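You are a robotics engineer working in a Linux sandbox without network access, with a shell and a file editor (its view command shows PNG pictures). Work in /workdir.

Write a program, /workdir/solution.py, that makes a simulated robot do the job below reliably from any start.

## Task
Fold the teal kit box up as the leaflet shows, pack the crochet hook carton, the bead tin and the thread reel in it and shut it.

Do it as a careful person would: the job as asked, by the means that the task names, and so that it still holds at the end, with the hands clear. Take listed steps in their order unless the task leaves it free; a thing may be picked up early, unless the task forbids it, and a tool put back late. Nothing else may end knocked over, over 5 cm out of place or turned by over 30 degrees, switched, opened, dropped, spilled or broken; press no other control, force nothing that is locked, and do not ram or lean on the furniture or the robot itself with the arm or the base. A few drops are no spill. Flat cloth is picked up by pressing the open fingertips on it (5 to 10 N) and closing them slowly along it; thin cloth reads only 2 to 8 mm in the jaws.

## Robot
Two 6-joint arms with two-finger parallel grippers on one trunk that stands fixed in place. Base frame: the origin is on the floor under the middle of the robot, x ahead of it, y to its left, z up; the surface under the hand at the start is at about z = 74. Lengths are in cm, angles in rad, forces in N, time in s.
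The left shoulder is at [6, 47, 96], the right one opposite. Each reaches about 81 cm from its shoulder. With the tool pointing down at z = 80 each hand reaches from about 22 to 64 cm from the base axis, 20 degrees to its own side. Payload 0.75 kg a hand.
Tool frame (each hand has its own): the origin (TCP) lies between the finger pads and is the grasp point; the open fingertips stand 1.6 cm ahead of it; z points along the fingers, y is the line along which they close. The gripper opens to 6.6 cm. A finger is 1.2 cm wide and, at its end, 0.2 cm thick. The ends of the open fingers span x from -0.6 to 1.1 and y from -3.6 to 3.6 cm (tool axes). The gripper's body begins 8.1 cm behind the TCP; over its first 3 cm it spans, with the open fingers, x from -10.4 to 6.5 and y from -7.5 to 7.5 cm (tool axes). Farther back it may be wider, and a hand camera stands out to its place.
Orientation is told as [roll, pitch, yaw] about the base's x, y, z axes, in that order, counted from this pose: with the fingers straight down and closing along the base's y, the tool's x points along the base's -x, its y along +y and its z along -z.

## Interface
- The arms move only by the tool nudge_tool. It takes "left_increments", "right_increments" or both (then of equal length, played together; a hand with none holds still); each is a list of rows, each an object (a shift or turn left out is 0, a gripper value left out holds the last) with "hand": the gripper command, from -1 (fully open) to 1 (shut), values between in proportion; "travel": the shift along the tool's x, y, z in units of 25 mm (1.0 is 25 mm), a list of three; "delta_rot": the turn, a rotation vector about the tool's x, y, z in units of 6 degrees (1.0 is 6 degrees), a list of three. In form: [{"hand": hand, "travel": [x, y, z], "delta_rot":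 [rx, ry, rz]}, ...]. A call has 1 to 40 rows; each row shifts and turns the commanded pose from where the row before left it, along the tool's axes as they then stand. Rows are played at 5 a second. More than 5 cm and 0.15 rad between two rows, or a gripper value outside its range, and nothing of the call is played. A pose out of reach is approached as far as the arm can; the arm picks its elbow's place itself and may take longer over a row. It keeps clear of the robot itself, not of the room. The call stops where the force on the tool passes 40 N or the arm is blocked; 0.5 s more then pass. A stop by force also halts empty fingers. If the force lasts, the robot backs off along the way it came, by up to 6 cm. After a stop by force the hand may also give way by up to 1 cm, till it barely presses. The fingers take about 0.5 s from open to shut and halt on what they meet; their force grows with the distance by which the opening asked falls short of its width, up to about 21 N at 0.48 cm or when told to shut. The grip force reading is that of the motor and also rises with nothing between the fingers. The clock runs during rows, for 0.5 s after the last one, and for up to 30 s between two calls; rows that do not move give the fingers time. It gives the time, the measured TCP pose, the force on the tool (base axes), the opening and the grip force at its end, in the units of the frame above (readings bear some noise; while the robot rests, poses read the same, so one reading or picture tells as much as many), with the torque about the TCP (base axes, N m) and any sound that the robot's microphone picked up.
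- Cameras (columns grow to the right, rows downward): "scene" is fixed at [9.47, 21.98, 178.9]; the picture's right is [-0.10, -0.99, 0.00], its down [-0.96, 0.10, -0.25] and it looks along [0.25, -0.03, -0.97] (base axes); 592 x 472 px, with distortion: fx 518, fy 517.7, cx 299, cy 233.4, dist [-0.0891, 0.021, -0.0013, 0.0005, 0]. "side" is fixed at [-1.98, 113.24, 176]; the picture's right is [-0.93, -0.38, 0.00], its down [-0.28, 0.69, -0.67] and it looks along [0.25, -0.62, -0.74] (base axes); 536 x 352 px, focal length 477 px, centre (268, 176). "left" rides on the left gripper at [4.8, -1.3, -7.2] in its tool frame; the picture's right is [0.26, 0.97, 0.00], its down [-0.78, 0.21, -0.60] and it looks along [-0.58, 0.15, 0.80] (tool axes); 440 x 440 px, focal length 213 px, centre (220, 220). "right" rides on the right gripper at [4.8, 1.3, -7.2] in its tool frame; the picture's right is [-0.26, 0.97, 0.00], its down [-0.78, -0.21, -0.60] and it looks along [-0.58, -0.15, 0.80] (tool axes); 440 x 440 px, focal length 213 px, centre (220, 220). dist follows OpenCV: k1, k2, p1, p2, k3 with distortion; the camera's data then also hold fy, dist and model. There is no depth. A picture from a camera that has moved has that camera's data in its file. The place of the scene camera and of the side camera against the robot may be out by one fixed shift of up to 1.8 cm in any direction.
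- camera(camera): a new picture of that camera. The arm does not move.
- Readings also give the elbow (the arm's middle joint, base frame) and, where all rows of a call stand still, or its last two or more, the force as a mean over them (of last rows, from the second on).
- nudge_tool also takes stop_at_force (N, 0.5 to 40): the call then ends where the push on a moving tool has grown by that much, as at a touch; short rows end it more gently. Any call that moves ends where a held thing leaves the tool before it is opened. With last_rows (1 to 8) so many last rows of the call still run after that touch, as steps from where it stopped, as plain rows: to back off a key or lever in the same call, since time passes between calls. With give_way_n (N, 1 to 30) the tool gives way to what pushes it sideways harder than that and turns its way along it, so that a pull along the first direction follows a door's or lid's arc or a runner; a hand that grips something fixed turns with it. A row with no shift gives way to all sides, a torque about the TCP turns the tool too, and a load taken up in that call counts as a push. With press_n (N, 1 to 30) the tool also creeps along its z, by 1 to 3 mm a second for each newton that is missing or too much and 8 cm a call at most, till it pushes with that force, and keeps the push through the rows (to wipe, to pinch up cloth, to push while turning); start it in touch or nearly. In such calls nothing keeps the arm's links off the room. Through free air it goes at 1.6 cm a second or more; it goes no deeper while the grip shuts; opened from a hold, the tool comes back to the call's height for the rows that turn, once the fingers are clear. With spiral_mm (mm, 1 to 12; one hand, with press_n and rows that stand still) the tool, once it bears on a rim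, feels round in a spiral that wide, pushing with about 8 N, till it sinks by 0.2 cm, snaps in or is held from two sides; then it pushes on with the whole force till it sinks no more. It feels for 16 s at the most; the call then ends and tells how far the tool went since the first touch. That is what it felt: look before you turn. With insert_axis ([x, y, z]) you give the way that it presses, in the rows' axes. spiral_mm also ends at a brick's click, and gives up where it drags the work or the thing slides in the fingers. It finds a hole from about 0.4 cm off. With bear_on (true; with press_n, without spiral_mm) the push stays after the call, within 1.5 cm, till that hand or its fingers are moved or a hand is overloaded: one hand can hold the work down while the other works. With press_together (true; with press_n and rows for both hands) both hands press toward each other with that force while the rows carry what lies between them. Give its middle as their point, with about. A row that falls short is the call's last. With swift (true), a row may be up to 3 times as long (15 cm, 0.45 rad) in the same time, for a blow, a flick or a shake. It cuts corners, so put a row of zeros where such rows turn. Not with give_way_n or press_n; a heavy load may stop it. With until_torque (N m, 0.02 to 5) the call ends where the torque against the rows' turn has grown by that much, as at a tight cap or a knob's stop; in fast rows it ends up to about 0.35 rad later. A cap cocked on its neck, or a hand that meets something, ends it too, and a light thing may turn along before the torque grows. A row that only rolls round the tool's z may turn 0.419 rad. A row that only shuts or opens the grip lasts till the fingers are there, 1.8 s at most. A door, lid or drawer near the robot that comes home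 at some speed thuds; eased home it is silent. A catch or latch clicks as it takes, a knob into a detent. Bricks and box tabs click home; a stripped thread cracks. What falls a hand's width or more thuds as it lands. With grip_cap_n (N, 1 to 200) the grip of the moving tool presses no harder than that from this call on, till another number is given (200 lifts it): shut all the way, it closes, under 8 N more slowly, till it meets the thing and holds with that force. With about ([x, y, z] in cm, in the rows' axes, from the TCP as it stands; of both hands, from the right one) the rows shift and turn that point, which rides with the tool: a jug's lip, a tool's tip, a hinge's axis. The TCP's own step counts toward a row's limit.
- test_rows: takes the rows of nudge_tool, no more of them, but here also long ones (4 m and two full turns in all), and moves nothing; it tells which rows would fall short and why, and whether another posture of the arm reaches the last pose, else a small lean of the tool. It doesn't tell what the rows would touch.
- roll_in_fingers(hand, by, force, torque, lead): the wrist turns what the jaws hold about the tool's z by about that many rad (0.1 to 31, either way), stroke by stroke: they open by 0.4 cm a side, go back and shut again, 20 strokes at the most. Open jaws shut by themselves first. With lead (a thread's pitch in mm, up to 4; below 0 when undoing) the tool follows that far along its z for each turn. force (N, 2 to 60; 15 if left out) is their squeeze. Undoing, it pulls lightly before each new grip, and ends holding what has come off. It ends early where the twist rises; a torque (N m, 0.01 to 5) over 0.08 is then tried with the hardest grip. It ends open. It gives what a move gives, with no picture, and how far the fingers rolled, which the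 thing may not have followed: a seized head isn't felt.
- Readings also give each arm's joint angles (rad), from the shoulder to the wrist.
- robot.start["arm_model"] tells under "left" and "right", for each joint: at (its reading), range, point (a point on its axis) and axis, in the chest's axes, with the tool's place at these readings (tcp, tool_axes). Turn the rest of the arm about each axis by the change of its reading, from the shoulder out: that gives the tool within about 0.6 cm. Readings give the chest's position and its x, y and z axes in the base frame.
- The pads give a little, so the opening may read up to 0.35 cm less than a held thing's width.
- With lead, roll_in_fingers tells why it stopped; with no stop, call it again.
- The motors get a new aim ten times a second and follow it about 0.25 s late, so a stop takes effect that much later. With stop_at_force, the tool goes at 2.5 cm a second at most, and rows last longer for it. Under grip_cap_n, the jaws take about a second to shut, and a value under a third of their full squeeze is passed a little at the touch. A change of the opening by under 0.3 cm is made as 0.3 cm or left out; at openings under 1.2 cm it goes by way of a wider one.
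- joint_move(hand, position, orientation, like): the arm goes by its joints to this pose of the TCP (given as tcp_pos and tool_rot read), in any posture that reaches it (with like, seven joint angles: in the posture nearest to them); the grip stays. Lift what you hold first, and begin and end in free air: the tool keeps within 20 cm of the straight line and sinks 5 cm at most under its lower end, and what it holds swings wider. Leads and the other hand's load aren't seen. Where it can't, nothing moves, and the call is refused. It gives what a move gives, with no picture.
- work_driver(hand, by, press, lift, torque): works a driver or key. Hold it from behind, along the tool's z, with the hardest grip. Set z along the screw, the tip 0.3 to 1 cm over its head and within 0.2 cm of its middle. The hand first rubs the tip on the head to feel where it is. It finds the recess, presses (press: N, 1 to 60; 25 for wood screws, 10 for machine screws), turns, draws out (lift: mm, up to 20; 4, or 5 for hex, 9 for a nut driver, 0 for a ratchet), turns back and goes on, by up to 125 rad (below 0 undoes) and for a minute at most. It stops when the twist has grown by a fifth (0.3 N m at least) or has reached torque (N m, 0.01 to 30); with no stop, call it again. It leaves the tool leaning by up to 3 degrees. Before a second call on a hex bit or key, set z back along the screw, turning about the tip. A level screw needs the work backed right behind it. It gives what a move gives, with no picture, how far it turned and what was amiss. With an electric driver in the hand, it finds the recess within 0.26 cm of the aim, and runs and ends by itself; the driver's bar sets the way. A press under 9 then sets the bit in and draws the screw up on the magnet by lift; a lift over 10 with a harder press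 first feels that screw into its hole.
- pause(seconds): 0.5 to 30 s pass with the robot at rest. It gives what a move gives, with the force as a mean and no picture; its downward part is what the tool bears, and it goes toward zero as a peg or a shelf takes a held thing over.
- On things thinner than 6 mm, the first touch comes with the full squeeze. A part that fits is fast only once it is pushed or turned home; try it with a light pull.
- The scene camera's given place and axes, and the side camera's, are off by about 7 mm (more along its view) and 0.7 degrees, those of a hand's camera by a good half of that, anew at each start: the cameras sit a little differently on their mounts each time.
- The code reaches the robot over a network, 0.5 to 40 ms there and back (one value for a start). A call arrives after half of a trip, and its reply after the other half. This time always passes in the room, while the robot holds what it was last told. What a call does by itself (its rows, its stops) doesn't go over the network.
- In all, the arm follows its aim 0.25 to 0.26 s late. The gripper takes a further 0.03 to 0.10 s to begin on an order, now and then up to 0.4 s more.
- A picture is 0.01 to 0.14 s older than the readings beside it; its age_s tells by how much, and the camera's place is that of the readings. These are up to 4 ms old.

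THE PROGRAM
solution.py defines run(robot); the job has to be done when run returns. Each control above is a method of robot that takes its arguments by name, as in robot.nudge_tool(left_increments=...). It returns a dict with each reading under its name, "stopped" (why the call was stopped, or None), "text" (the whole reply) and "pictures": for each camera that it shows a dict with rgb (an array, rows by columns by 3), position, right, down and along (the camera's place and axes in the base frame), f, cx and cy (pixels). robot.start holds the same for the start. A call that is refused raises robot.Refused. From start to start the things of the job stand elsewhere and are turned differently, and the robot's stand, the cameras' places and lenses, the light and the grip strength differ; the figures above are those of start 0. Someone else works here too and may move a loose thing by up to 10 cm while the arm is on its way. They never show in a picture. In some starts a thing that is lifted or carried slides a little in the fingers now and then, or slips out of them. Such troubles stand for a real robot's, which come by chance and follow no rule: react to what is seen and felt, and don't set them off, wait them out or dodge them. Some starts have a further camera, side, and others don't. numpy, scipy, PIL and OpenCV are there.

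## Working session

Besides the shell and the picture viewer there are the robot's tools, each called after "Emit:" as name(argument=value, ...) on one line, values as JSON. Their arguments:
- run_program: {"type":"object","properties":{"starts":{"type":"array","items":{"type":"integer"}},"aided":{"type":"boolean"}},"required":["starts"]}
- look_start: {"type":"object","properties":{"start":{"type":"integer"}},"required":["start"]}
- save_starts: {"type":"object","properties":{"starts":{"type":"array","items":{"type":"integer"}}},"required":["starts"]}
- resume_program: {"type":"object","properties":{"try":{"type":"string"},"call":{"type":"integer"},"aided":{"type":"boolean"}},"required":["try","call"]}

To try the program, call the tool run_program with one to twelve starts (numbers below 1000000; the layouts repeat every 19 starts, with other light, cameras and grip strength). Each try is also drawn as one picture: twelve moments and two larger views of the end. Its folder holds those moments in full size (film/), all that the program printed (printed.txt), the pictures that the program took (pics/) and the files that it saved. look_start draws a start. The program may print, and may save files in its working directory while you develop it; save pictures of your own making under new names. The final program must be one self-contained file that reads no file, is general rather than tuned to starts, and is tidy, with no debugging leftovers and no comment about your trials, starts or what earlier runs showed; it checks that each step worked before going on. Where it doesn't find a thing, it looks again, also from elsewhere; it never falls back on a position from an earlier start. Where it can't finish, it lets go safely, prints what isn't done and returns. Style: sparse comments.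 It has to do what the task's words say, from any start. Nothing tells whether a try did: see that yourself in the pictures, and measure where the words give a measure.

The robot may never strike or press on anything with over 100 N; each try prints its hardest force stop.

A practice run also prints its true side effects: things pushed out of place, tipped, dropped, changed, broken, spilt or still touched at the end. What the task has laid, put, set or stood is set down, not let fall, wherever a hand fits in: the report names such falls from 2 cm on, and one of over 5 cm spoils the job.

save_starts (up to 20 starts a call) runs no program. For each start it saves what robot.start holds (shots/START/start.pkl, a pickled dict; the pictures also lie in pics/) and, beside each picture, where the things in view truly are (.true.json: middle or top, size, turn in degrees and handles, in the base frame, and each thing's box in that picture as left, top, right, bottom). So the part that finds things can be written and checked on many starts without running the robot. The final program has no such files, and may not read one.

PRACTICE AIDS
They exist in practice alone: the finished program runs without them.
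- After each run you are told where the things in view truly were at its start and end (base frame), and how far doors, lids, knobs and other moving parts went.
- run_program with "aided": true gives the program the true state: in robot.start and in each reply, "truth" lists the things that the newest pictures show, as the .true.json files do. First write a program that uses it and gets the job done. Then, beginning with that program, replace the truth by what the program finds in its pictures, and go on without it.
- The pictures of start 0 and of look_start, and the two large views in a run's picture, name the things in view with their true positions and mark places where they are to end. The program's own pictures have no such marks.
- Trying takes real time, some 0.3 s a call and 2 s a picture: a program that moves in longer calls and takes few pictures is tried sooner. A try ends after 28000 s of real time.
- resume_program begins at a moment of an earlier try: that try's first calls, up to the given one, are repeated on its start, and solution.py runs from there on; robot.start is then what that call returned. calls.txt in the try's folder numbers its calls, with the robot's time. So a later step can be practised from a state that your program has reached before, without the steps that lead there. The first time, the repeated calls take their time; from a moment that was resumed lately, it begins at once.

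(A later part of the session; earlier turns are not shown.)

```bash
cd /workdir && cat src/g_fold.py
```

```text
# ---------------------------------------------------------------- folding

# a point of the crease, the way the flap lies from it, its length, and how far inside a finger may stand
Flap = namedtuple('Flap', 'u v outward length depth')
FLAPS = {'near side': Flap(-8.6, 1, (-1, 0), 5.4, 4.3), 'far side': Flap(8.6, 2, (1, 0), 5.4, 4.3),
         'near wing': Flap(-8.25, 23.5, (-1, 0), 4.75, 3.8), 'far wing': Flap(8.25, 23.5, (1, 0), 4.75, 3.8),
         'inner': Flap(-2, -14.1, (0, -1), 5.5, 4.3), 'flap': Flap(0, 30.1, (0, 1), 4.65, 3.8)}


def on_front(wall, bend, along):
    """A place on the inner wall, seen from the front crease, for given angles of the front and the inner wall."""
    return (vec(0, .075) + 5.41 * polar(wall) + .49 * polar(wall + bend / 2) + along * polar(wall + bend)
            + .075 * polar(wall + bend - 90))


def on_lid(wall, lid, along, off=0.0, flap=0.0, down=0.0):
    """A place (v, h) on the lid or, down from its end, on its flap."""
    return (vec(8.45, .075) + 5.4 * polar(wall) + along * polar(wall + lid) + off * polar(wall + lid - 90)
            + down * polar(wall + lid + flap))


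class Folder(Bench):
    """Creases the card. It springs back, so every fold is overbent and then measured."""

    def angle(self, name):
        return self.box[name] + (self.box['top'] if name == 'inner' else 0)

    def crease(self, name):
        flap = FLAPS[name]

        def reach(crease):
            return margin('left', [crease.inner((-d, 0), roll, span) for d, span in ((.5, OPEN), (4.5, 1))
                                   for roll in range(-3, 46, 3)])

        creases = [Crease('left', self.box.point(flap.u, flap.v), self.box.direction(*flap.outward), pitch)
                   for pitch in (0, 10, 15, 20, 25, 30, 35)]
        return next((crease for crease in creases if reach(crease) > 0), max(creases, key=reach))

    def land(self, crease, depth, roll, over, force):
        """Stands the inner fingertip on the card, depth inside the crease. Returns where it is aimed."""
        hands, place = self.hands, vec(-depth, CARD)
        hands.travel('left', crease.inner(place + (0, over + 1.5), roll, OPEN), crease.inner(place + (0, over), roll, OPEN))
        touch = place + (0, .2 * (roll < 0))
        hands.move('left', crease.inner(touch + (0, .5), roll, OPEN), crease.inner(touch, roll, OPEN),
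                   crease.inner(touch, roll, OPEN, force), step=1)
        return place

    def skim(self, crease, place, roll, force):
        """Rolls the hand till the outer fingertip, which stood on the table, only just clears it."""
        hands = self.hands
        table = max(crease.tip(hands, 1)[1], crease.tip(hands, -1)[1] - .25)
        roll += max(0, -2 - crease.roll(hands))
        for n in range(10):
            clearance = crease.tip(hands, 1)[1] - table
            if n and .008 < clearance < .05:
                break
            roll += .4 if clearance <= .008 else -max(.25, 6 * clearance)
            hands.move('left', crease.inner(place, roll, OPEN, force))
        return roll

    def squeeze(self, crease, place, roll, force, least, cap):
        hands = self.hands
        while hands.gap('left') > least + .3:
            gap = max(least, hands.gap('left') - 1.5)
            spans = np.linspace(hands.gap('left'), gap, 5)[1:]
            hands.move('left', *[crease.inner(place, roll, span, force) for span in spans], cap=cap)
            if hands.gap('left') > gap + .3:
                break

    def let_spring(self, crease, place, roll, force):
        gap = self.hands.gap('left')
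        way = [crease.inner(place, roll + (2 - roll) * k * k, min(OPEN, gap + (OPEN - gap) * 1.3 * k), force * (1 - k))
               for k in np.linspace(0, 1, 10)[1:]]
        self.hands.move('left', *way, crease.inner(place + (0, 7), 2, OPEN), step=3, turn=7.4, cap=200)

    def lever_up(self, name):
        """Takes the flap between a fingertip inside the crease and one at its edge, and rolls the hand inward."""
        hands, flap, crease, rest = self.hands, FLAPS[name], self.crease(name), max(0, self.angle(name))
        flat = rest < 10
        force, pinch = (vec(0, -24), 10) if flat else (vec(0, -17), 7)
        depth = min(OPEN - flap.length * cos(rest) - (.55 if rest < 30 else .7), flap.depth)
        roll = -3 if flat else .5
        place = self.land(crease, depth, roll, flap.length * sin(rest) + 1.2, force)
        if flat:
            roll = self.skim(crease, place, roll, force)
        if rest < 20:
            span, force = flap.length * cos(rest) + depth, force - (1, 0)
            hands.move('left', *[crease.inner(place, roll, s, force, s - span + .8) for s in ((OPEN + span) / 2, span)], cap=pinch)
        else:
            self.squeeze(crease, place, roll, force, depth + .4, 8)
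        gap = hands.gap('left')
        edge_on = gap > depth + 1.2
        rolls = roll + vec(1.5, 3.5, 6, 9, 12, 16, 20, 25, 30, 35, 40, 45) if flat else np.linspace(roll, 45, 10)[1:]
        way = [crease.inner(place, r, gap if edge_on else depth * cos(r) + .4, force * (1 - r / 150), edge_on) for r in rolls]
        hands.move('left', *way, turn=7, cap=pinch if edge_on else 12)
        if not flat:
            self.squeeze(crease, place, rolls[-1], .7 * force, .3, 7 if edge_on else 14)
        self.let_spring(crease, place, rolls[-1], .7 * force)

    def overbend(self, name, gap):
        """Presses a standing flap nearly flat onto the inner finger and holds it there."""
        flap, crease, force = FLAPS[name], self.crease(name), vec(0, -16)
        depth = min(flap.depth, OPEN - flap.length * cos(self.angle(name)) - .95)
        place = self.land(crease, depth, 1, 6.2, force)
        way = [crease.inner(place, roll, depth * cos(roll) + .4, force) for roll in np.linspace(1, 42, 10)]
        way += [crease.inner(place, 42, span, .8 * force) for span in [*np.linspace(way[-1].gap, gap, 5)] + [gap] * 22]
        self.hands.move('left', *way, turn=7)
        self.let_spring(crease, place, 42, .5 * force)

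    def fold_flap(self, name, least, place, gap=1.6):
        """Works a flap up till it rests at the least angle or more. Each stroke drags the box, so it is put back."""
        box, flap = self.box, FLAPS[name]
        self.watch()
        self.check(('left', 'right'), .6 * flap.u, flap.v)
        for _ in range(16):
            if self.angle(name) >= least:
                return
            if max(box['near side'], box['far side']) > 60:
                self.slide_box(place, 2.6)
            rest = self.angle(name)
            if flap.depth + flap.length * cos(rest) < OPEN - .45:
                self.overbend(name, gap)
                gap = max(gap - .25, .6)
                box.expect(name, box[name] + 6, 12)
            else:
                self.lever_up(name)
                box.expect(name, box[name] + 15, 25)
            box.guess({ear: (box[ear] - 10, 12) for ear in FOLDS if PANELS[ear].parent == name and rest > 36})
            self.check(('left', 'right'), .6 * flap.u, flap.v, name)
        raise Setback(f'the {name} does not stay up')

    def hold_down(self, u, v, lean, spin=0, bearing=0):
        point = self.box.point(u, v, CARD)
        touch = tip_at(point, leaning('left', point, lean, spin, bearing), 0, x=0)
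        self.hands.travel('left', shifted(touch, 1.2 * UP))
        self.hands.move('left', touch, touch._replace(force=-18 * UP), step=.7)

    def twist_ear(self, end):
        """Pinches a front ear from above and turns it in, as far as the wrist allows."""
        box, hands, side, name = self.box, self.hands, END[end] + ' side', END[end] + ' front ear'
        outward, ahead, hinge = box.direction(end, 0), box.direction(0, -1), box.point(8.6 * end, -8.3, .08)

        def pose(wall, fold, flip, lean, gap=None):
            upward, inward = outward * cos(wall) + UP * sin(wall), UP * cos(wall) - outward * sin(wall)
            along = ahead * cos(fold) + inward * sin(fold)
            point = hinge + 3.5 * upward + 3.8 * along
            slant = np.tan(np.radians(lean)) * (along @ unit((SHOULDER['right'] - point) * FLAT))
            return tip_at(point, frame(-upward - slant * along, flip * cross(upward, along)), gap)

        def turn(last, *grip):
            # lifted at first, so that the ear's lower edge passes over the front wall's
            return [shifted(pose(85, fold, *grip), np.interp(fold, (30, 90), (.6, 0)) * UP) for fold in np.linspace(box[name], last, 14)]

        def ease(plan):
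            way = turn(*plan)
            joints = [inverse('right', p, R) for p, R, *_ in way]
            if margin('right', way) < -1.2 or np.abs(np.diff([q[5] for q in joints])).max() > 2:
                return -99
            return plan[0] / 30 + min(0, margin('right', way)) - .01 * plan[2] - .01 * max(abs(q[5]) for q in joints)

        plans = [(last, flip, lean) for last in (162, 90) if last > box[name] + 60 for flip in (1, -1) for lean in (0, 10, 20, 30)]
        last, *grip = plan = max(plans, key=ease)
        if ease(plan) < -50:
            raise Setback(f'the {name} is out of reach')
        astride, way, rest = pose(box[side], box[name], *grip, 4), turn(last, *grip), .58 * last - 6
        hands.travel('right', shifted(astride, 3.5 * UP))
        hands.move('right', astride)
        hands.move('right', astride._replace(gap=0))
        if hands.move('right', way[0], *way, *way[-1:] * 6, turn=7.4, tries=1):
            hands.move('right', *[pose(86, fold, *grip) for fold in np.linspace(last, rest + 7, 5)], pose(86, rest, *grip, 2.5), turn=7.4)
        free = hands.aim['right']._replace(gap=3)
        hands.move('right', free, free, shifted(free, 5 * UP), shifted(free, 9 * UP)._replace(gap=OPEN), step=3)

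    def fold_front_ears(self):
        box, hands = self.box, self.hands
        self.slide_box(PACKING_PLACE)
        for end in (-1, 1):
            name = END[end] + ' front ear'
            for _ in range(5):
                if box[name] > 76:
                    break
                if 'left' not in hands.pressing:
                    self.watch()
                    self.hold_down(0, 21, 20)
                    box.loosen(name, 6)
                    self.check(('right',), 0, -8, name)
                self.twist_ear(end)
                box.loosen(END[end] + ' side', 5)
                box.expect(name, 65, 35)
                self.check(('right',), 4 * end, -8, name)
            else:
                raise Setback(f'the {name} does not stay in')
        self.watch()
        if 'left' in hands.pressing:
            self.let_up('left')

    def crease_front(self):
        """Raises the front wall by the inner wall so that it keeps a bend and a finger fits under it."""
        box, hands, first, rest = self.box, self.hands, self.box['front'], self.angle('inner') + 4
        crease = Crease('right', box.point(0, -8.45), box.direction(0, -1))

        def at(wall, bend, gap=None):
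            return crease.middle(on_front(wall, bend, 3.8), np.clip(wall + bend - 90, -44, 15), gap)

        astride, low, high = at(first, rest, 3), max(rest, 44 - first), max(rest - 20, 32)
        hands.travel('right', shifted(astride, -3.5 * astride.R[:, 2]))
        hands.move('right', astride, step=1)
        hands.move('right', at(first, low, 0), cap=14)
        way = [at(*stage) for stage in np.linspace((first, low), (80, high), 9)]
        hands.move('right', *way, *way[-1:] * 6, at(62, high), at(44, high))
        free = at(44, high, 4)
        hands.move('right', free, free, shifted(free, -4.5 * free.R[:, 2]), cap=200)
        self.watch()
        box.guess({'front': (32, 14), 'inner': (high - box['top'], 12)})
        self.check(('right',), 0, -12, 'front')

    def roll_front_over(self, crease):
        """One finger raises the front wall while the other bends the inner wall over the ears and down."""
        box, hands, rest = self.box, self.hands, self.angle('inner')

        def astride(wall, bend, along, low):
            place = on_front(wall, bend, along) + (.15, .2)
            drop = min(place[1] - low, .76 * OPEN)
            across = max(.1 + low * cos(wall) / sin(wall) - place[0], .84 * drop)
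            return crease.inner(place, -np.degrees(np.arctan2(drop, across)), np.hypot(across, drop))

        risen = max(rest - 5, min(rest + 30, 100))
        way = [astride(*stage) for stage in np.linspace((box['front'], rest, 2.6, 2.3), (76, risen, 3.55, 3.5), 6)]
        way += [astride(wall, bend, 3.55, low) for wall, bend, low in ((78, 78, 3.8), (79, 95, 3.8), (81, 110, 3.8), (83, 125, 3.7),
                                                                       (86, 138, 3.2), (88, 150, 2.7)) if bend > risen]
        hands.travel('right', shifted(way[0], box.direction(0, -4, 2)), shifted(way[0], box.direction(0, -1.5, 1)))
        hands.move('right', *way, crease.outer((.15, 2), 0, 1.9), step=.7)
        hands.move('right', *[crease.outer((.1, 2), 0, span) for span in (1.4, .9, .6, .6)])
        hands.move('right', *[hands.aim['right']._replace(gap=0)] * 3, cap=12)

    def press_home(self):
        """Presses on top of the pinched wall and eases the pinch till the tabs click into their slots."""
        box, hands = self.box, self.hands
        fingers = unit(box.direction(.66, -.27, -1))
        top = tip_at(box.point(-6.1, -8.3, 5.85), frame(fingers, cross(fingers, cross(UP, fingers))), 0)
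        touch, before = hands.aim['left']._replace(force=np.zeros(3)), hands.pose('right')
        up, near = shifted(touch, box.direction(-5, 2, 7)), shifted(top, box.direction(-2, 3, 3))
        hands.move('left', touch, up, *swing('left', up, near), *[shifted(top, 2 * UP)] * 2, turn=7.4)
        hands.trim('left')
        after = hands.pose('right')
        top = top._replace(p=after.p + after.R @ before.R.T @ (top.p - before.p))
        hands.move('left', shifted(top, UP), top, step=.5)
        for force, pinch in ((14, 5), (19, 5), (23, 3), (5, 12), (19, 6), (23, 4)):
            hands.move('left', top._replace(force=-force * UP), tries=1)
            if 'click' not in hands.heard:
                hands.move('right', *[hands.aim['right']._replace(gap=0)] * 5, cap=pinch, tries=1)
            if 'click' in hands.heard:
                break
        hands.move('left', top, shifted(top, 1.5 * UP), shifted(top, box.direction(-4, 7, 4)))

    def fold_front(self):
        box, hands = self.box, self.hands
        # farther out, so that the left wrist clears the robot's trunk
        self.slide_box(PACKING_PLACE + (2, 0), 1)
        self.watch()
        self.hold_down(-2, 6, 30, 180, -38)
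        box.loosen('inner', 3)
        self.check(('right',), 0, -12)
        if box['front'] < 26:
            self.crease_front()
        if box['front'] < 26:
            raise Setback('the front wall does not stay up')
        crease, hands.heard = Crease('right', box.point(4.5, -8.45), box.direction(0, -1)), ''
        self.roll_front_over(crease)
        if .4 < hands.gap('right') < .9:
            self.press_home()
        free = crease.outer((.4, crease.tip(hands, 1)[1]), 0, OPEN)
        hands.move('right', free, free, free, crease.outer((1, 9), 0, OPEN), step=1, cap=200)
        if 'left' in hands.pressing:
            self.let_up('left')
        hands.stow('left')
        self.watch()
        walls = [END[end] + part for end in END for part in (' side', ' front ear')]
        locked = {'front': (90, 1), 'top': (93, 1), 'inner': (87, 1), **{name: (90, 1) for name in walls}}
        sprung = {'front': (55, 25), 'top': (35, 15), 'inner': (75, 25), **{name: (88, 5) for name in walls}}
        self.check(('right',), 0, -5, 'front', guesses=[locked if 'click' in hands.heard else sprung])
        if box['front'] < 82 or self.angle('inner') < 160:
            raise Setback('the inner wall has not locked')
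        box.guess(locked)

    def from_outside(self):
        return frame(self.box.direction(0, sin(58), -cos(58)), self.box.direction(-1, 0))

    def bear_on_front(self):
        """Leans on the top of the front wall with the flanks of the right fingers."""
        box, R = self.box, self.from_outside()
        touch = Way(box.point(0, -8.2, 5.55) - R @ vec(1.35, 0, .2), R, 4)
        self.hands.travel('right', shifted(touch, box.direction(0, -.7, 2)))
        self.hands.move('right', shifted(touch, box.direction(0, -.7)), touch._replace(force=box.direction(0, 5, -14)), step=.5)

    def leave_front(self):
        touch = self.hands.aim['right']._replace(force=np.zeros(3))
        self.hands.move('right', touch, shifted(touch, .8 * UP), shifted(touch, self.box.direction(0, -4.5, 1.5)))

    def sweep_ear(self, end):
        """Pushes a back ear round with the shut fingers."""
        box, hands = self.box, self.hands
        R = leaning('left', box.point(6 * end, 8), 12)

        def at(fold, h=3.2):
            return tip_at(box.point(end * (8.6 - 4 * sin(fold)), 8.22 + 4 * cos(fold), h), R, 0)

        first = box[END[end] + ' back ear'] - 28
        hands.travel('left', at(first, 7))
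        hands.move('left', *map(at, np.linspace(first, 147, 12)), *[at(147)] * 10, *map(at, np.linspace(147, 65, 5)), at(65, 8))

    def fold_back_ears(self):
        box = self.box
        self.hands.stow('left')
        self.bear_on_front()
        box.jostle()
        for end in END:
            box.loosen(END[end] + ' back ear', 6)
        self.inspect('left', 0, 9)
        for end in (1, -1):
            name = END[end] + ' back ear'
            for _ in range(4):
                if box[name] > 80:
                    break
                self.sweep_ear(end)
                box.jostle()
                box.expect(name, 65, 35)
                self.inspect('left', 4 * end, 9, folds=[name])
            else:
                raise Setback(f'the {name} does not stay in')
        self.leave_front()

    def crease_back(self):
        """Raises the lid by its flap so that the back wall keeps a bend."""
        box, hands = self.box, self.hands
        self.slide_box(PACKING_PLACE, 2)
        hands.stow('left')
        self.bear_on_front()
        box.jostle()
        self.inspect('left', 0, 22)
        crease, first = Crease('left', box.point(0, 0), box.direction(0, 1), 20), box['back']

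        def at(wall, gap=None):
            return crease.middle(on_lid(wall, box['lid'], 16.25, 0, box['flap'], 2.6), min(.8 * wall, 42), gap)

        hands.travel('left', shifted(at(first, 3.5), 4 * UP))
        hands.move('left', at(first))
        hands.move('left', at(first, 0), cap=14)
        hands.move('left', *map(at, np.linspace(first, 65, 8)), *[at(65)] * 6, *map(at, np.linspace(65, 20, 4)))
        hands.move('left', at(20, 4), at(20, 4), shifted(at(20, 4), 6 * UP), cap=200)
        self.leave_front()
        box.jostle()
        box.guess({'back': (14, 8), 'lid': (4, 6), 'flap': (box['flap'], 5)})
        self.watch()
        self.inspect('left', 0, 20, 'right', folds=['back'])
        if not self.lid_is_lifted():
            raise Setback('the back wall does not stay up')

    def lid_is_lifted(self):
        return self.box['back'] + .75 * self.box['lid'] >= 10

    def bring_lid_over(self):
        """Carries the lid over from behind. Returns whether its wings have entered the box."""
        box, hands = self.box, self.hands
        crease = Crease('left', box.point(0, 0), box.direction(0, 1))

        def behind(wall, lid, along, lean=55):
            return crease.middle(on_lid(wall, lid, along, .2), -lean, 0)

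        # the wall must stand before the lid is bent, or the wings land on the back ears
        bent = np.clip(box['lid'], 18, 55)
        hands.travel('left', behind(5, 0, 21, 42))
        hands.move('left', behind(5, 0, 17, 42), behind(10, 0, 15.3, 44), behind(25, 0, 15.3, 48), behind(40, 8, 14),
                   behind(50, 14, 10), behind(58, 10, 4), *[behind(wall, 0, -.7) for wall in (66, 78, 88)], step=1.2)
        hands.move('left', behind(88, bent, .3), behind(89, bent + 5, 2), behind(90, min(bent + 18, 58), 4.5),
                   *[behind(90, max(bent, 52), 8)] * 2, step=.8)
        if np.linalg.norm(hands.pose('left').p - hands.aim['left'].p) > 1.1:
            return False
        return hands.move('left', self.on_top(56), self.on_top(58), step=.7, tries=1)

    def on_top(self, lid, u=0, v=1):
        """The shut left fingers on the lid, over (u, v)."""
        crease = Crease('left', self.box.point(u, 0), self.box.direction(0, 1))
        return crease.middle((v, 5.55 + (8.45 - v) * cos(lid) / sin(lid)), -55, 0)

    def tuck_flap(self):
        """Lowers the lid while the right fingertips steer its flap in behind the front wall."""
        box, hands = self.box, self.hands

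        def beside(lid, out, below):
            v, h = on_lid(90, lid, 16.25 + out, -below)
            return tip_at(box.point(0, v - .15, h), self.from_outside(), 4, x=-.3)

        hands.move('right', beside(65, 6, 5), beside(65, 5, 3.2))
        hands.move('left', self.on_top(65), step=.5)
        box.jostle(.7, 2)
        if not self.look('right', guesses=[{'back': (90, 2), 'lid': (65, 4), 'flap': (78, 6)}]) or box['back'] < 80:
            return
        # the finger goes straight down, as it would drag the box along if it slid
        u, v, h = (hands.tip('left') - box.point(0, 0)) @ about(UP, box['yaw'])
        lid = np.clip(np.degrees(np.arctan2(8.45 - v, h - 5.55)), 62, 67)
        hands.move('right', beside(lid, 2, 3.2), beside(lid, -1.5, 2.9), step=.7)
        stages = ((69, -1.5, 2.8), (72, -1.35, 2.7), (75, -1.1, 2.45), (78, -.8, 2.05), (80, -.5, 1.7))
        hands.go({'left': [self.on_top(stage[0], u, v) for stage in stages], 'right': [beside(*stage) for stage in stages]})
        entered = hands.pose('left').p[2] - hands.aim['left'].p[2] < .8
        hands.move('right', beside(80, 2.8, 1), beside(70, 7, 1.2))
        if entered:
            hands.move('left', self.on_top(85, u, v), self.on_top(89, u, v), step=.5)

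    def leave_lid(self):
        here = self.hands.aim['left']
        self.hands.move('left', *[shifted(here, self.box.direction(0, v, h)) for v, h in ((0, 1.5), (4, 10), (12, 12))])

    def lower_lid(self):
        box, hands = self.box, self.hands
        if box['back'] < 80 or box['lid'] < 50:
            if not self.lid_is_lifted():
                self.crease_back()
            self.bear_on_front()
            box.jostle()
            self.inspect('left', 0, 15)
            entered = self.bring_lid_over()
            if not entered:
                self.leave_lid()
            self.leave_front()
        else:
            hands.travel('right', tip_at(box.point(0, -14, 8), self.from_outside(), 4))
            hands.travel('left', self.on_top(min(box['lid'], 63) - 10))
            hands.move('left', self.on_top(60), step=.5)
            entered = True
        if entered:
            self.tuck_flap()
            self.leave_lid()
        self.check_lid()

    def press_lid(self):
        point = self.box.point(0, -4.5, 5.15)
        touch = tip_at(point, leaning('left', point, 25), OPEN)
        self.hands.travel('left', shifted(touch, 3.5 * UP))
        self.hands.move('left', touch, *[touch._replace(force=-6 * UP)] * 3, step=.5)
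        self.let_up('left', 5)
        self.check_lid()

    def check_lid(self):
        self.hands.stow('left')
        self.watch()
        self.check(('right',), 0, -4, guesses=[{'back': (88, 2), 'lid': (90, 6), 'flap': (86, 4)},
                                              {'back': (88, 3), 'lid': (62, 8), 'flap': (77, 8)},
                                              {'back': (16, 7), 'lid': (7, 7), 'flap': (78, 7)},
                                              {'back': (45, 12), 'lid': (36, 12), 'flap': (77, 8)}])

    def shut(self):
        def ajar():
            return 180 - self.box['back'] - self.box['lid']

        self.check_lid()
        if ajar() > 14:
            self.lower_lid()
        if ajar() <= 14:
            self.press_lid()
        if ajar() > 7:
            raise Setback('the lid does not stay shut')
```

```bash
cd /workdir && python3 - <<'E' | head -20
import glob,os,re,cv2,numpy as np
d='runs/071_start108'
cams=[l.split() for l in open(d+'/calls.txt') if 'camera' in l]
fs=sorted(glob.glob(d+'/pics/*.png'),key=lambda f:int(os.path.basename(f).split('_')[0]))
fs=[f for f in fs if not os.path.basename(f).startswith('000')]
print(len(cams),len(fs),[os.path.basename(f) for f in fs[:6]])
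ims=[]
for c,f in zip(cams,fs):
    t=float(c[1])
    if 'scene' in f and 690<t<1075:
        im=cv2.imread(f)[60:400,100:560]
        im=cv2.resize(im,None,fx=.8,fy=.8)
        cv2.putText(im,f'{c[0]} t={t}',(4,16),0,.55,(0,255,255),1)
        ims.append(im)
print(len(ims))
while len(ims)%5: ims.append(ims[0]*0)
cv2.imwrite('/tmp/m.png',np.vstack([np.hstack(ims[i:i+5]) for i in range(0,len(ims),5)]))
E
```

```text
511 511 ['004_scene.png', '006_left.png', '009_left.png', '012_left.png', '015_left.png', '017_left.png']
31
```

View /tmp/m.png

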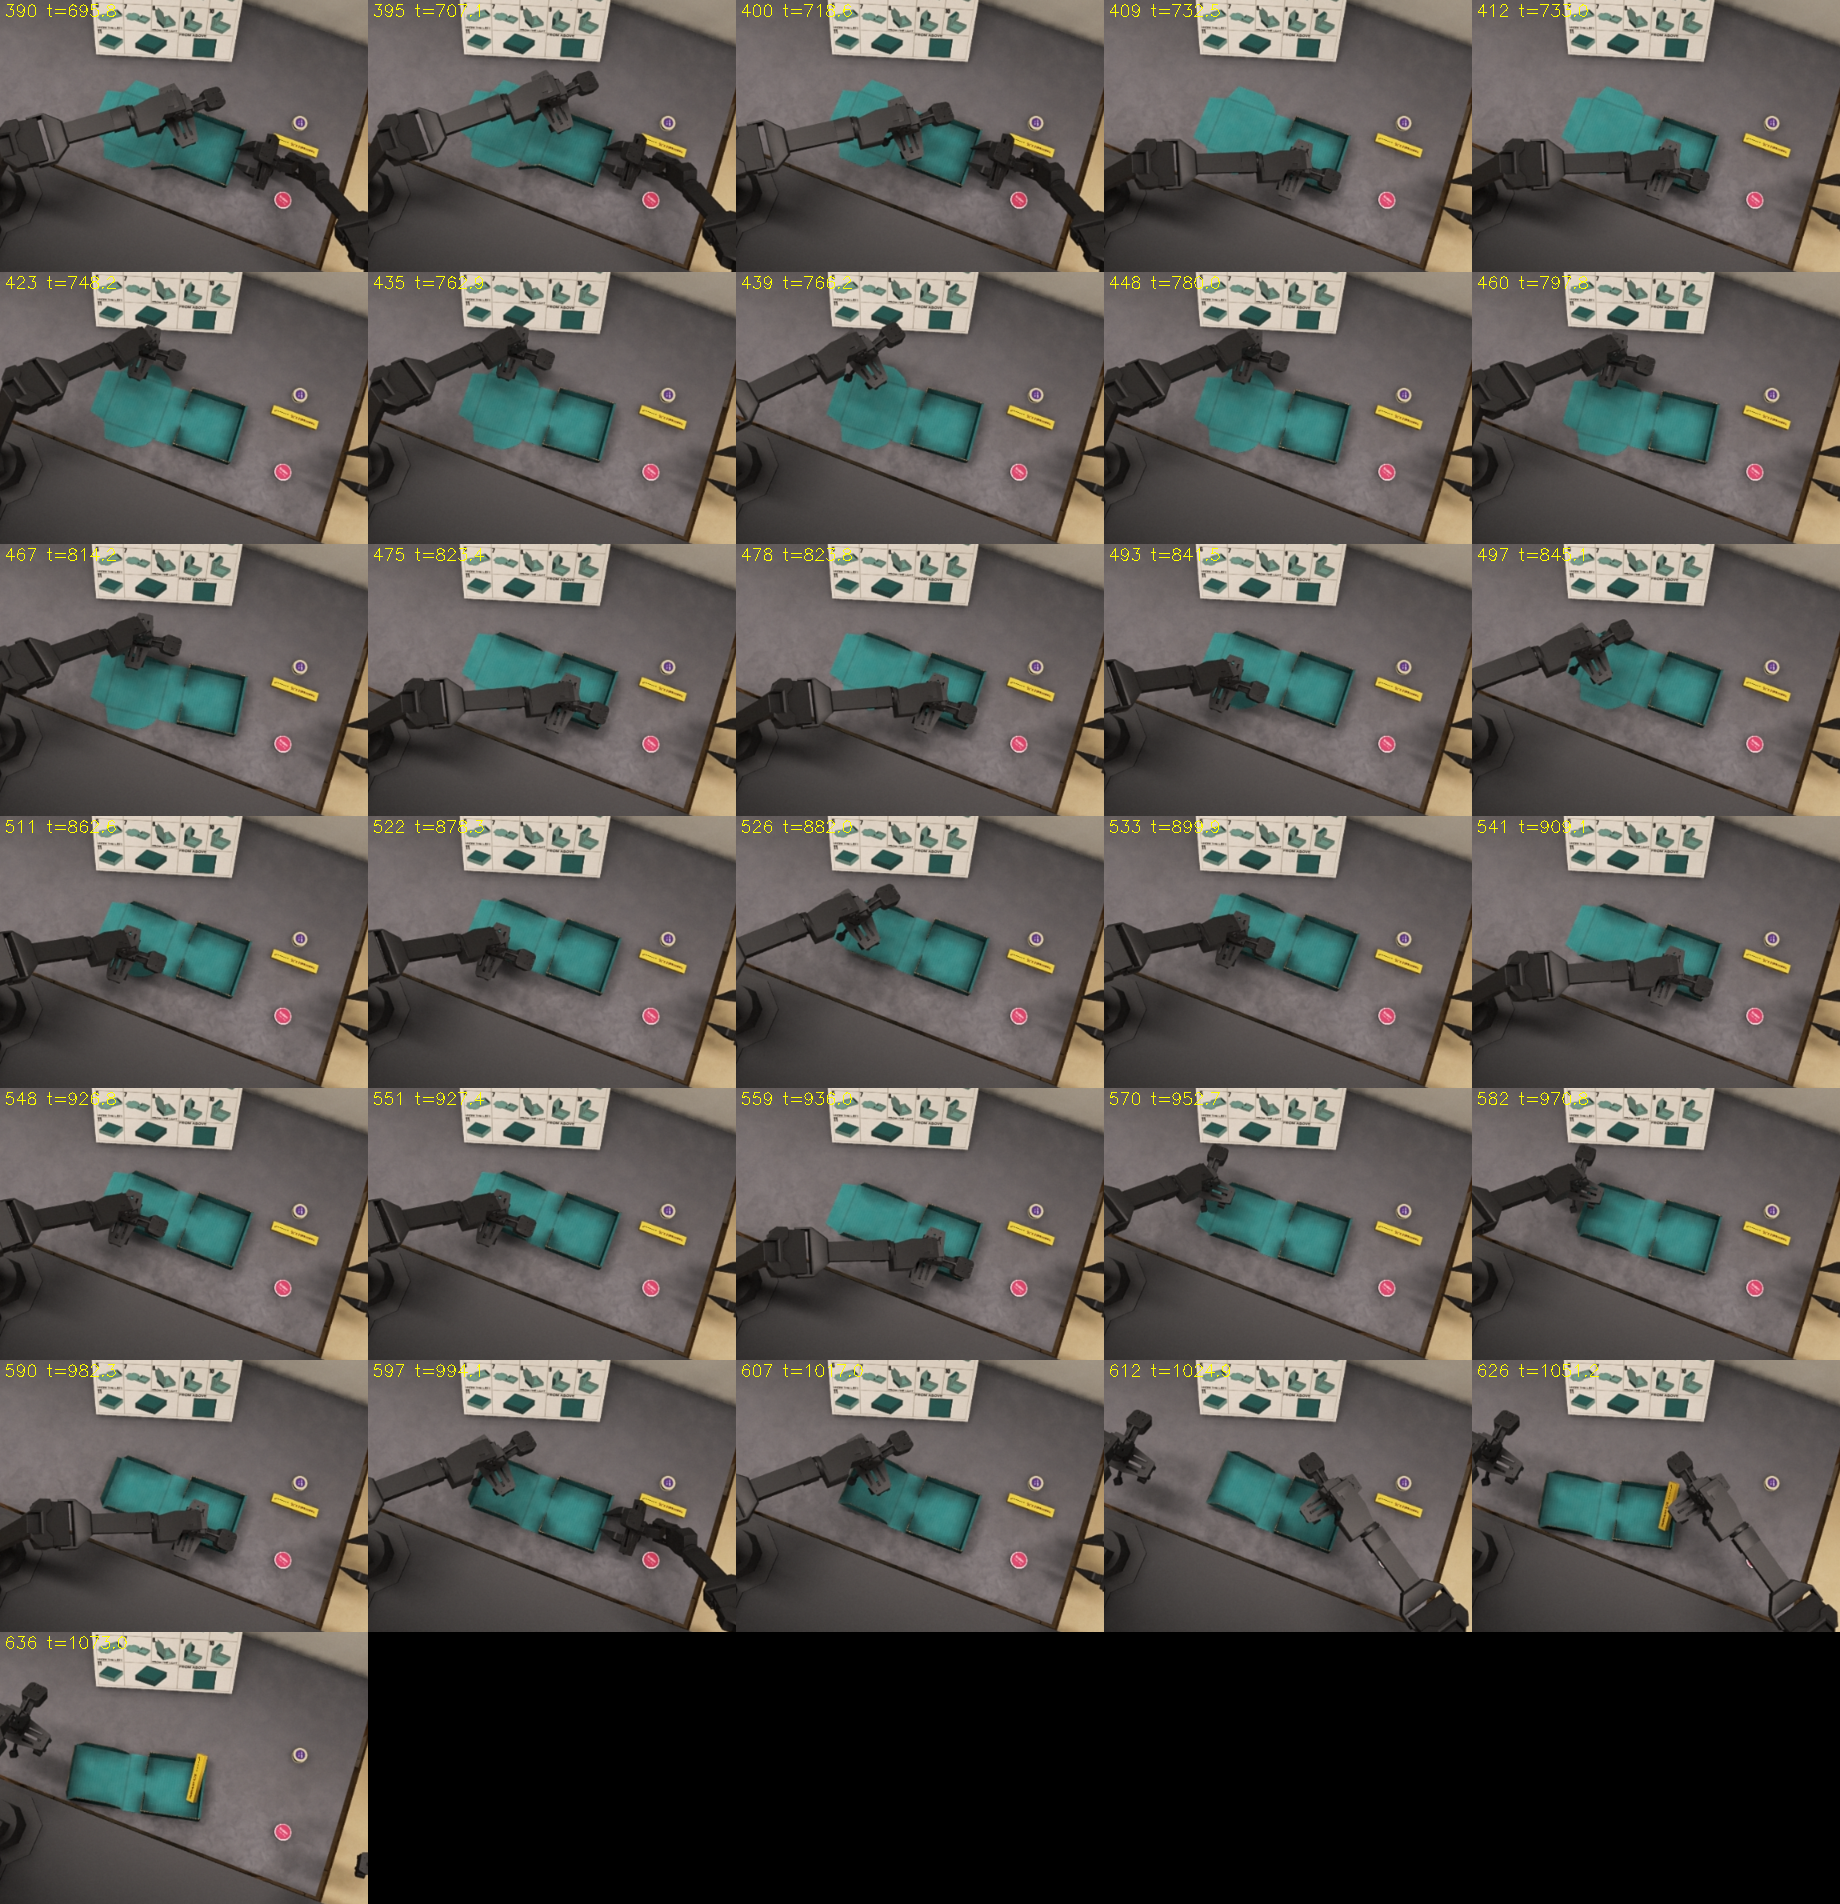

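```bash
cd /workdir && cat > pv.py <<'E'
"""pv.py RUN FIRSTCALL LASTCALL [cols] [scale] [camera]: montage of the program's pictures -> /tmp/m.png"""
import glob,os,sys,cv2,numpy as np
d='runs/'+sys.argv[1]; lo,hi=int(sys.argv[2]),int(sys.argv[3])
cols=int(sys.argv[4]) if len(sys.argv)>4 else 5; sc=float(sys.argv[5]) if len(sys.argv)>5 else .8
only=sys.argv[6] if len(sys.argv)>6 else ''
cams=[l.split() for l in open(d+'/calls.txt') if 'camera' in l]
fs=sorted(glob.glob(d+'/pics/*.png'),key=lambda f:int(os.path.basename(f).split('_')[0]))
fs=[f for f in fs if not os.path.basename(f).startswith('000')]
ims=[]
for c,f in zip(cams,fs):
    if lo<=int(c[0])<=hi and only in os.path.basename(f):
        im=cv2.imread(f)
        if 'scene' in f: im=im[16:456,76:516]
        im=cv2.resize(im,None,fx=sc,fy=sc)
        cv2.putText(im,f'{c[0]} t={c[1]} {os.path.basename(f)[:-4]}',(4,16),0,.5,(0,255,255),1)
        ims.append(im)
print(len(ims))
while len(ims)%cols: ims.append(ims[0]*0)
cv2.imwrite('/tmp/m.png',np.vstack([np.hstack(ims[i:i+cols]) for i in range(0,len(ims),cols)]))
E
python3 pv.py 071_start108 582 632 5 .8
```

```text
20
```

```bash
cd /workdir && cat src/f_bench.py
```

```text
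# ---------------------------------------------------------------- finding and moving things on the bench

FOLDING_PLACE, PACKING_PLACE = vec(39.5, 19), vec(38.5, -1.5)
WORKING_ROOM = [PACKING_PLACE + np.array([(u0, v0), (u1, v0), (u1, 20), (u0, 20)])
                for u0, u1, v0 in ((-9, 9, -20), (-20, 12, -9), (0, 12.5, -13.5), (1.5, 7.5, -32))]
END = {-1: 'near', 1: 'far'}


def glide(box, goal):
    """The box's centre and turn along a slide that ends square at the goal."""
    start = vec(box['x'], box['y'])
    return [(vec(*start + (goal - start) * k, TABLE), about(UP, box['yaw'] * (1 - k))) for k in np.linspace(0, 1, 7)]


def footprints(box, poses):
    """For each panel, its corners over the table in all of the box's poses."""
    return [np.vstack([points @ R.T + centre for centre, R in poses])[:, :2] for points in box.corners()]


def survey_poses(hand, box, count=7):
    """Poses that show the blank from many sides, the most upright one first."""
    random, poses = np.random.RandomState(1), []
    for _ in range(6000):
        tip = vec(*random.uniform((30, box['y'] - 24, TABLE + 9), (46, box['y'] + 22, TABLE + 16)))
        pose = tip_at(tip, leaning(hand, tip, *random.uniform((0, -170, -110), (50, 170, 110))), OPEN)
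        sight = unit(box.point(0, 0) - pose.p - pose.R @ vec(4.8, 0, -7.2))
        in_view = sight @ pose.R @ vec(-.5, 0, .87) > .87 and sight[2] < -.5
        if in_view and 28 < (pose.p - 9 * pose.R[:, 2])[0] < 45 and margin(hand, [pose]) > .8:
            poses.append(pose)
            if len(poses) == 80:
                break
    if len(poses) < count:
        raise Failure(f'the {hand} hand cannot get a view of the blank')
    joints = np.array([inverse(hand, pose.p, pose.R) for pose in poses]) * (2, 2, 2, 1, 1.5, .5)
    chosen = [int(np.argmin([pose.R[2, 2] + .1 * abs(q[5]) for pose, q in zip(poses, joints)]))]
    while len(chosen) < count:
        chosen.append(int(np.linalg.norm(joints[:, None] - joints[chosen], axis=2).min(1).argmax()))
    return [poses[k] for k in chosen]


def viewpoints(hand, spot, distance):
    for lean, spin, bearing in ((5, 0, 0), (20, 70, -40), (20, -70, 40), (25, 0, 0), (35, 60, 20), (35, -60, -20), (45, 0, 0),
                                (25, 0, 60)):
        R = leaning(hand, spot, lean, spin, bearing)
        pose = tip_at(spot - distance * R[:, 2], R, OPEN)
        if margin(hand, [pose]) > 0 and pose.p[0] > 21.5:
            yield pose


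class Bench:
    """Keeps track of the box and the things, and moves them about."""

    def __init__(self, robot):
        self.box = Tracker()
        self.hands = Hands(robot, self.box)
        self.things, self.set_down = {}, set()
        for hand in SHOULDER:
            data, pose = robot.start['pictures'][hand], self.hands.read(hand)
            axes = np.array([data['right'], data['down'], data['along']])
            self.box.mounts[hand] = pose.R.T @ (data['position'] - pose.p), axes @ pose.R

    def stow_both(self):
        for hand in SHOULDER:
            self.hands.stow(hand)

    def find_blank(self):
        """Searches for the flat blank with the scene camera and, failing that, with each hand's."""
        box, hands = self.box, self.hands
        self.stow_both()
        scene = picture = hands.picture('scene')
        for hand in (None, *SHOULDER):
            box.restart(FOLDING_PLACE)
            if hand:
                hands.travel(hand, next(viewpoints(hand, box.point(0, 0), 28)), height=16)
                picture = hands.picture(hand)
                hands.stow(hand)
            box.search(picture, range(-80, 81, 4))
            if box.observe(picture) and (picture is scene or box.observe(scene)):
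                return
        raise Setback('the flat blank cannot be seen')

    def calibrate(self):
        """Finds the flat blank and learns from many views of it how each arm and camera errs."""
        box, hands = self.box, self.hands
        self.find_blank()
        for hand in SHOULDER:
            pictures = []
            for pose in survey_poses(hand, box):
                hands.travel(hand, pose, height=14)
                pictures.append(hands.picture(hand))
            hands.stow(hand)
            box.fit_fingertips(hand, pictures)
            fingers = np.uint8(np.median([picture.known for picture in pictures], 0) < .5)
            hands.clear[hand] = np.float32(1 - fingers)
            for picture in pictures:
                picture.known *= hands.clear[hand]
            if sum(box.observe(picture) for picture in pictures) < len(pictures) - 1:
                raise Setback('the views of the blank do not agree')
        for camera in ('scene', *SHOULDER):
            box.settle(camera)

    def watch(self, y=None):
        """Posts the right hand in front of the box, clear of the left, for its camera to look on."""
        point = vec(38, (self.box['y'] if y is None else y) - 35, TABLE + 16)
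        poses = [tip_at(point, about(UP, 90) @ frame(vec(sin(lean), 0, -cos(lean)), vec(0, 1, 0)), OPEN) for lean in (50, 40, 30)]
        self.hands.park('right', next((pose for pose in poses if margin('right', [pose]) > 0), poses[-1]))

    def look(self, *hands, guesses=()):
        """Measures the box with the scene camera and these hands' cameras, from where they are.

        Each guess gives angles and spreads for some folds; the one that fits best holds.
        """
        box, pictures = self.box, [self.hands.picture(camera) for camera in ('scene', *hands)]
        for picture in pictures:
            picture.hide([(vec(*xy, TABLE + 1), KINDS[name].width / 2 + .5)
                          for name, spot in self.things.items() for xy in spine(name, spot)], *box.eye(picture))
        for doubtful in (False, True):
            fits = []
            for guess in guesses or [{}]:
                box.guess(guess)
                trial = deepcopy(box)
                if doubtful:
                    trial.doubt()
                if trial.observe(*pictures):
                    fits.append(trial)
            if fits:
                best = min(fits, key=lambda fit: fit.cost)
                box.state, box.P = best.state, best.P
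                return True
        return False

    def inspect(self, hand, u, v, *others, folds=(), guesses=()):
        """Measures the box from over (u, v) till the folds are known; looks for it afresh if it has moved."""
        box = self.box
        for _ in range(2):
            for pose in list(viewpoints(hand, box.point(u, v, 2), max(18, box.height() + 3)))[:3]:
                self.hands.travel(hand, pose)
                if self.look(hand, *others, guesses=guesses) and all(box.spread(name) < 4.5 for name in folds):
                    return
            self.stow_both()
            box.search(self.hands.picture('scene'), range(-40, 41, 4))
            self.look(guesses=guesses)
        raise Setback('the box does not look as it should')

    def check(self, hands, u, v, *folds, guesses=()):
        """Measures the box after it was handled, and moves the first of the hands for that only if need be."""
        self.box.jostle()
        seen = self.look(*hands, guesses=guesses)
        if not seen or any(self.box.spread(name) > 4 for name in folds):
            self.inspect(hands[0], u, v, *hands[1:], folds=folds, guesses=() if seen else guesses)

    def let_up(self, hand, by=8):
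        touch = self.hands.aim[hand]._replace(force=np.zeros(3))
        self.hands.move(hand, touch, shifted(touch, by * UP))

    def drag_blank(self, goal):
        """Draws the flat blank to a place under both fingertips."""
        box, hands = self.box, self.hands
        point = box.point(-1, 4, CARD)
        touch = tip_at(point, leaning('left', point, 12), OPEN)
        pressing = touch._replace(force=-14 * UP)
        hands.travel('left', shifted(touch, 1.2 * UP))
        hands.move('left', touch, pressing, shifted(pressing, vec(*goal, TABLE) - box.point(0, 0)), step=1)
        self.let_up('left')
        box.guess({'x': (goal[0], 3), 'y': (goal[1], 3), 'yaw': (box['yaw'], 6)})
        self.check(('left', 'right'), 0, 0)

    def slide_box(self, goal, within=.8):
        """Takes the box by a standing side, slides it to a place and squares it."""
        box, hands = self.box, self.hands
        end = -1 if box['near side'] > 60 else 1
        for _ in range(4):
            if np.linalg.norm((box['x'], box['y']) - goal) < within and abs(box['yaw']) < 3 * within:
                return
            self.watch(min(box['y'], goal[1]))

            def way(pitch):
                return [Crease('left', centre + R @ vec(8.6 * end, 4, 0), R @ vec(end, 0, 0), pitch, sign).middle((0, 3.5), 0)
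                        for centre, R in glide(box, goal)]

            sign = Crease('left', box.point(8.6 * end, 4), box.direction(end, 0)).sign
            path = way(next((pitch for pitch in (0, 10, 20) if margin('left', way(pitch)) > 0), 30))
            pinch = shifted(path[0], box.direction(4.4 * end * cos(box[END[end] + ' side']), 0, -.2))
            hands.travel('left', shifted(pinch, 3.7 * UP)._replace(gap=4))
            hands.move('left', pinch)
            hands.move('left', pinch._replace(gap=0))
            hands.move('left', *path, step=1.5, turn=3.5)
            free = path[-1]._replace(gap=OPEN)
            hands.move('left', free, free, free, shifted(free, 6 * UP))
            box.guess({'x': (goal[0], 1.5), 'y': (goal[1], 1.5), 'yaw': (0, 5)})
            box.loosen(END[end] + ' side', 3)
            self.check(('left', 'right'), 0, 3)
        raise Setback('the box does not slide to its place')

    def note_things(self, picture, names=KINDS, misfit=.3):
        """Takes down where a picture shows the things. Returns the names of those it shows."""
        shown = set()
        for name in names:
            before = self.things[name].xy if name in self.things else PACKING_PLACE
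            seen = [(m + np.linalg.norm(spot.xy - before) / 150, spot)
                    for m, spot in sightings(name, picture, self.box.eye(picture)) if m < misfit]
            if seen:
                self.things[name] = min(seen, key=lambda sighting: sighting[0])[1]
                shown.add(name)
        return shown

    def find_things(self, names=KINDS):
        """Looks over the table, from more places if need be, till all the things named are seen."""
        self.stow_both()
        missing = set(names) - self.note_things(self.hands.picture('scene'), names, .35)
        for hand, x, y in (('right', 42, -12), ('right', 50, -24), ('right', 34, -26), ('right', 38, 2), ('left', 46, 8)):
            for pose in list(viewpoints(hand, vec(x, y, TABLE), 24))[:bool(missing)]:
                self.hands.stow('left' if hand == 'right' else 'right')
                self.hands.travel(hand, pose, height=16)
                missing -= self.note_things(self.hands.picture(hand), missing)
        if missing:
            raise Setback(f'the {" and the ".join(missing)} cannot be seen')

    def look_closely(self, hand, name):
        # less strictly at last, for a thing that leans on another
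        for misfit in (.2, .2, .45):
            for pose in list(viewpoints(hand, vec(*self.things[name].xy, TABLE + 1), 12))[:3]:
                before = self.things[name].xy
                self.hands.travel(hand, pose)
                if self.note_things(self.hands.picture(hand), [name], misfit):
                    if np.linalg.norm(self.things[name].xy - before) < 4:
                        return
                    break
            else:
                self.find_things([name])
        raise Setback(f'the {name} cannot be seen from close by')

    def others(self, name):
        return [(other, spot) for other, spot in self.things.items() if other != name]

    def grip(self, hand, name, there):
        return grips(hand, name, self.things[name], there, Relief(self.box, self.others(name)))

    def carry(self, hand, name, there, in_box=False):
        """Takes a thing where it is seen to be and sets it down at a spot."""
        hands, width = self.hands, KINDS[name].width
        self.set_down.discard(name)
        hands.stow('left' if hand == 'right' else 'right')
        self.look_closely(hand, name)
        here = self.things[name]
        score, taking, setting = self.grip(hand, name, there)
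        if score < -5:
            raise Setback(f'the {hand} hand cannot take the {name}')
        over = 7.2 if self.box['near side'] > 20 and (in_box or here.xy[1] > self.box['y'] - 15) else 3.5
        grasp = tip_at(vec(*here.xy, TABLE + .55), taking, min(OPEN, width + 2))
        hands.travel(hand, shifted(grasp, 3 * UP))
        hands.move(hand, grasp, step=1)
        hands.move(hand, grasp._replace(gap=0), cap=12)
        grasp, gripped = grasp._replace(gap=None), hands.gap(hand)
        put = tip_at(vec(*there.xy, hands.tip(hand)[2] + CARD * in_box - .1), setting)
        lifted, above = shifted(grasp, over * UP), shifted(put, over * UP)

        def held():
            return hands.gap(hand) > gripped - .6 and any(abs(gripped - across + .1) < .45 for across in (width, THICKNESS))

        arrived = held() and hands.move(hand, lifted, *swing(hand, lifted, above), *[shifted(put, 2.5 * UP)] * 2, turn=7, tries=1)
        if arrived and held():
            hands.trim(hand)
            hands.move(hand, put, step=.8)
            self.things[name] = there
        elif held():
            high = raised(hand, hands.aim[hand], over + 2)
            hands.move(hand, high, *swing(hand, high, lifted), grasp, step=1.5)
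        delivered = arrived and held()
        end = hands.aim[hand]._replace(gap=min(OPEN, max(hands.gap(hand), width) + 1))
        hands.move(hand, end, cap=200)
        hands.move(hand, shifted(end, max(0, TABLE + 9 - end.p[2]) * UP), step=1.5)
        if not delivered:
            raise Setback(f'the {name} was not brought to its place')
        self.set_down.add(name)

    def free_spot(self, name, areas, others, cost, berth=2.5):
        """The cheapest spot on the table that is clear of the areas and a berth from the other things, or None."""
        plan, radius = Plan(), KINDS[name].width / 2
        distances, options = plan.distances(areas), []
        for xy in Plan((34, -28), (59, 0), 1).xy.reshape(-1, 2):
            for heading in (0, 90) if name == 'carton' else (0,):
                points = spine(name, Spot(xy, heading))
                if (points - radius > (31, -31.1)).all() and (points[:, 0] < np.where(points[:, 1] < -14, 58.5, 52)).all():
                    clear = distances[tuple(plan.cells(points).T)].min() - radius
                    apart = min([room(points, *other) - radius for other in others], default=9)
                    if clear > .5 and apart > berth:
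                        options.append((cost(xy) + 30 * max(1.5 - clear, 3.5 - apart, 0), Spot(xy, heading)))
        return min(options, key=lambda option: option[0])[1] if options else None

    def spot_at_hand(self, name, areas, others, berth=2.5):
        def cost(xy):
            return np.linalg.norm(xy - self.things[name].xy) + 5 * max(self.reach('right', xy) - 57, 0)

        return self.free_spot(name, areas, others, cost, berth)

    def clear_way(self, goal):
        """Sets aside what lies where the box is to slide, where the hands are to work, or too far for the right hand."""
        box, plan = self.box, Plan()
        poses = glide(box, goal)
        areas = footprints(box, poses) + WORKING_ROOM
        if box['near side'] < 10:
            areas += footprints(box, [(centre, poses[0][1]) for centre, _ in poses])
        distances, wanted = plan.distances(areas), {}

        def claims(name):
            return [(other, spot) for other, spot in wanted.items() if other != name and spot]

        def in_way(name, farthest, slack=0.0):
            points = spine(name, self.things[name])
            space = min([distances[tuple(plan.cells(points).T)].min() - .3] + [room(points, *claim) - 3 for claim in claims(name)])
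            return space + slack < KINDS[name].width / 2 or self.reach('right', self.things[name].xy) > farthest

        def set_aside(name, farthest, berth):
            others = self.others(name) + claims(name)
            if self.reach('right', self.things[name].xy) > 66.5:
                spot = self.free_spot(name, footprints(box, poses[:1]), others,
                                      lambda xy: max(self.reach(hand, xy) for hand in SHOULDER), berth)
                if spot:
                    self.carry('left', name, spot)
            spot = in_way(name, farthest) and self.spot_at_hand(name, areas, others, berth)
            if spot:
                self.carry('right', name, spot)
                wanted.pop(name, None)
            return spot

        self.find_things()
        for name in ('carton', 'tin', 'reel') * 4:
            if not set_aside(name, 61, 2.5) and not wanted and in_way(name, 66.5):
                wanted[name] = self.spot_at_hand(name, areas, [])
        wanted.clear()
        for name in KINDS:
            set_aside(name, 66.5, 1)
        if any(in_way(name, 66.5, 1.2) for name in KINDS):
            raise Setback('there is no room to set the things aside')

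    @staticmethod
    def reach(hand, xy):
        return np.linalg.norm(xy - SHOULDER[hand][:2])
```

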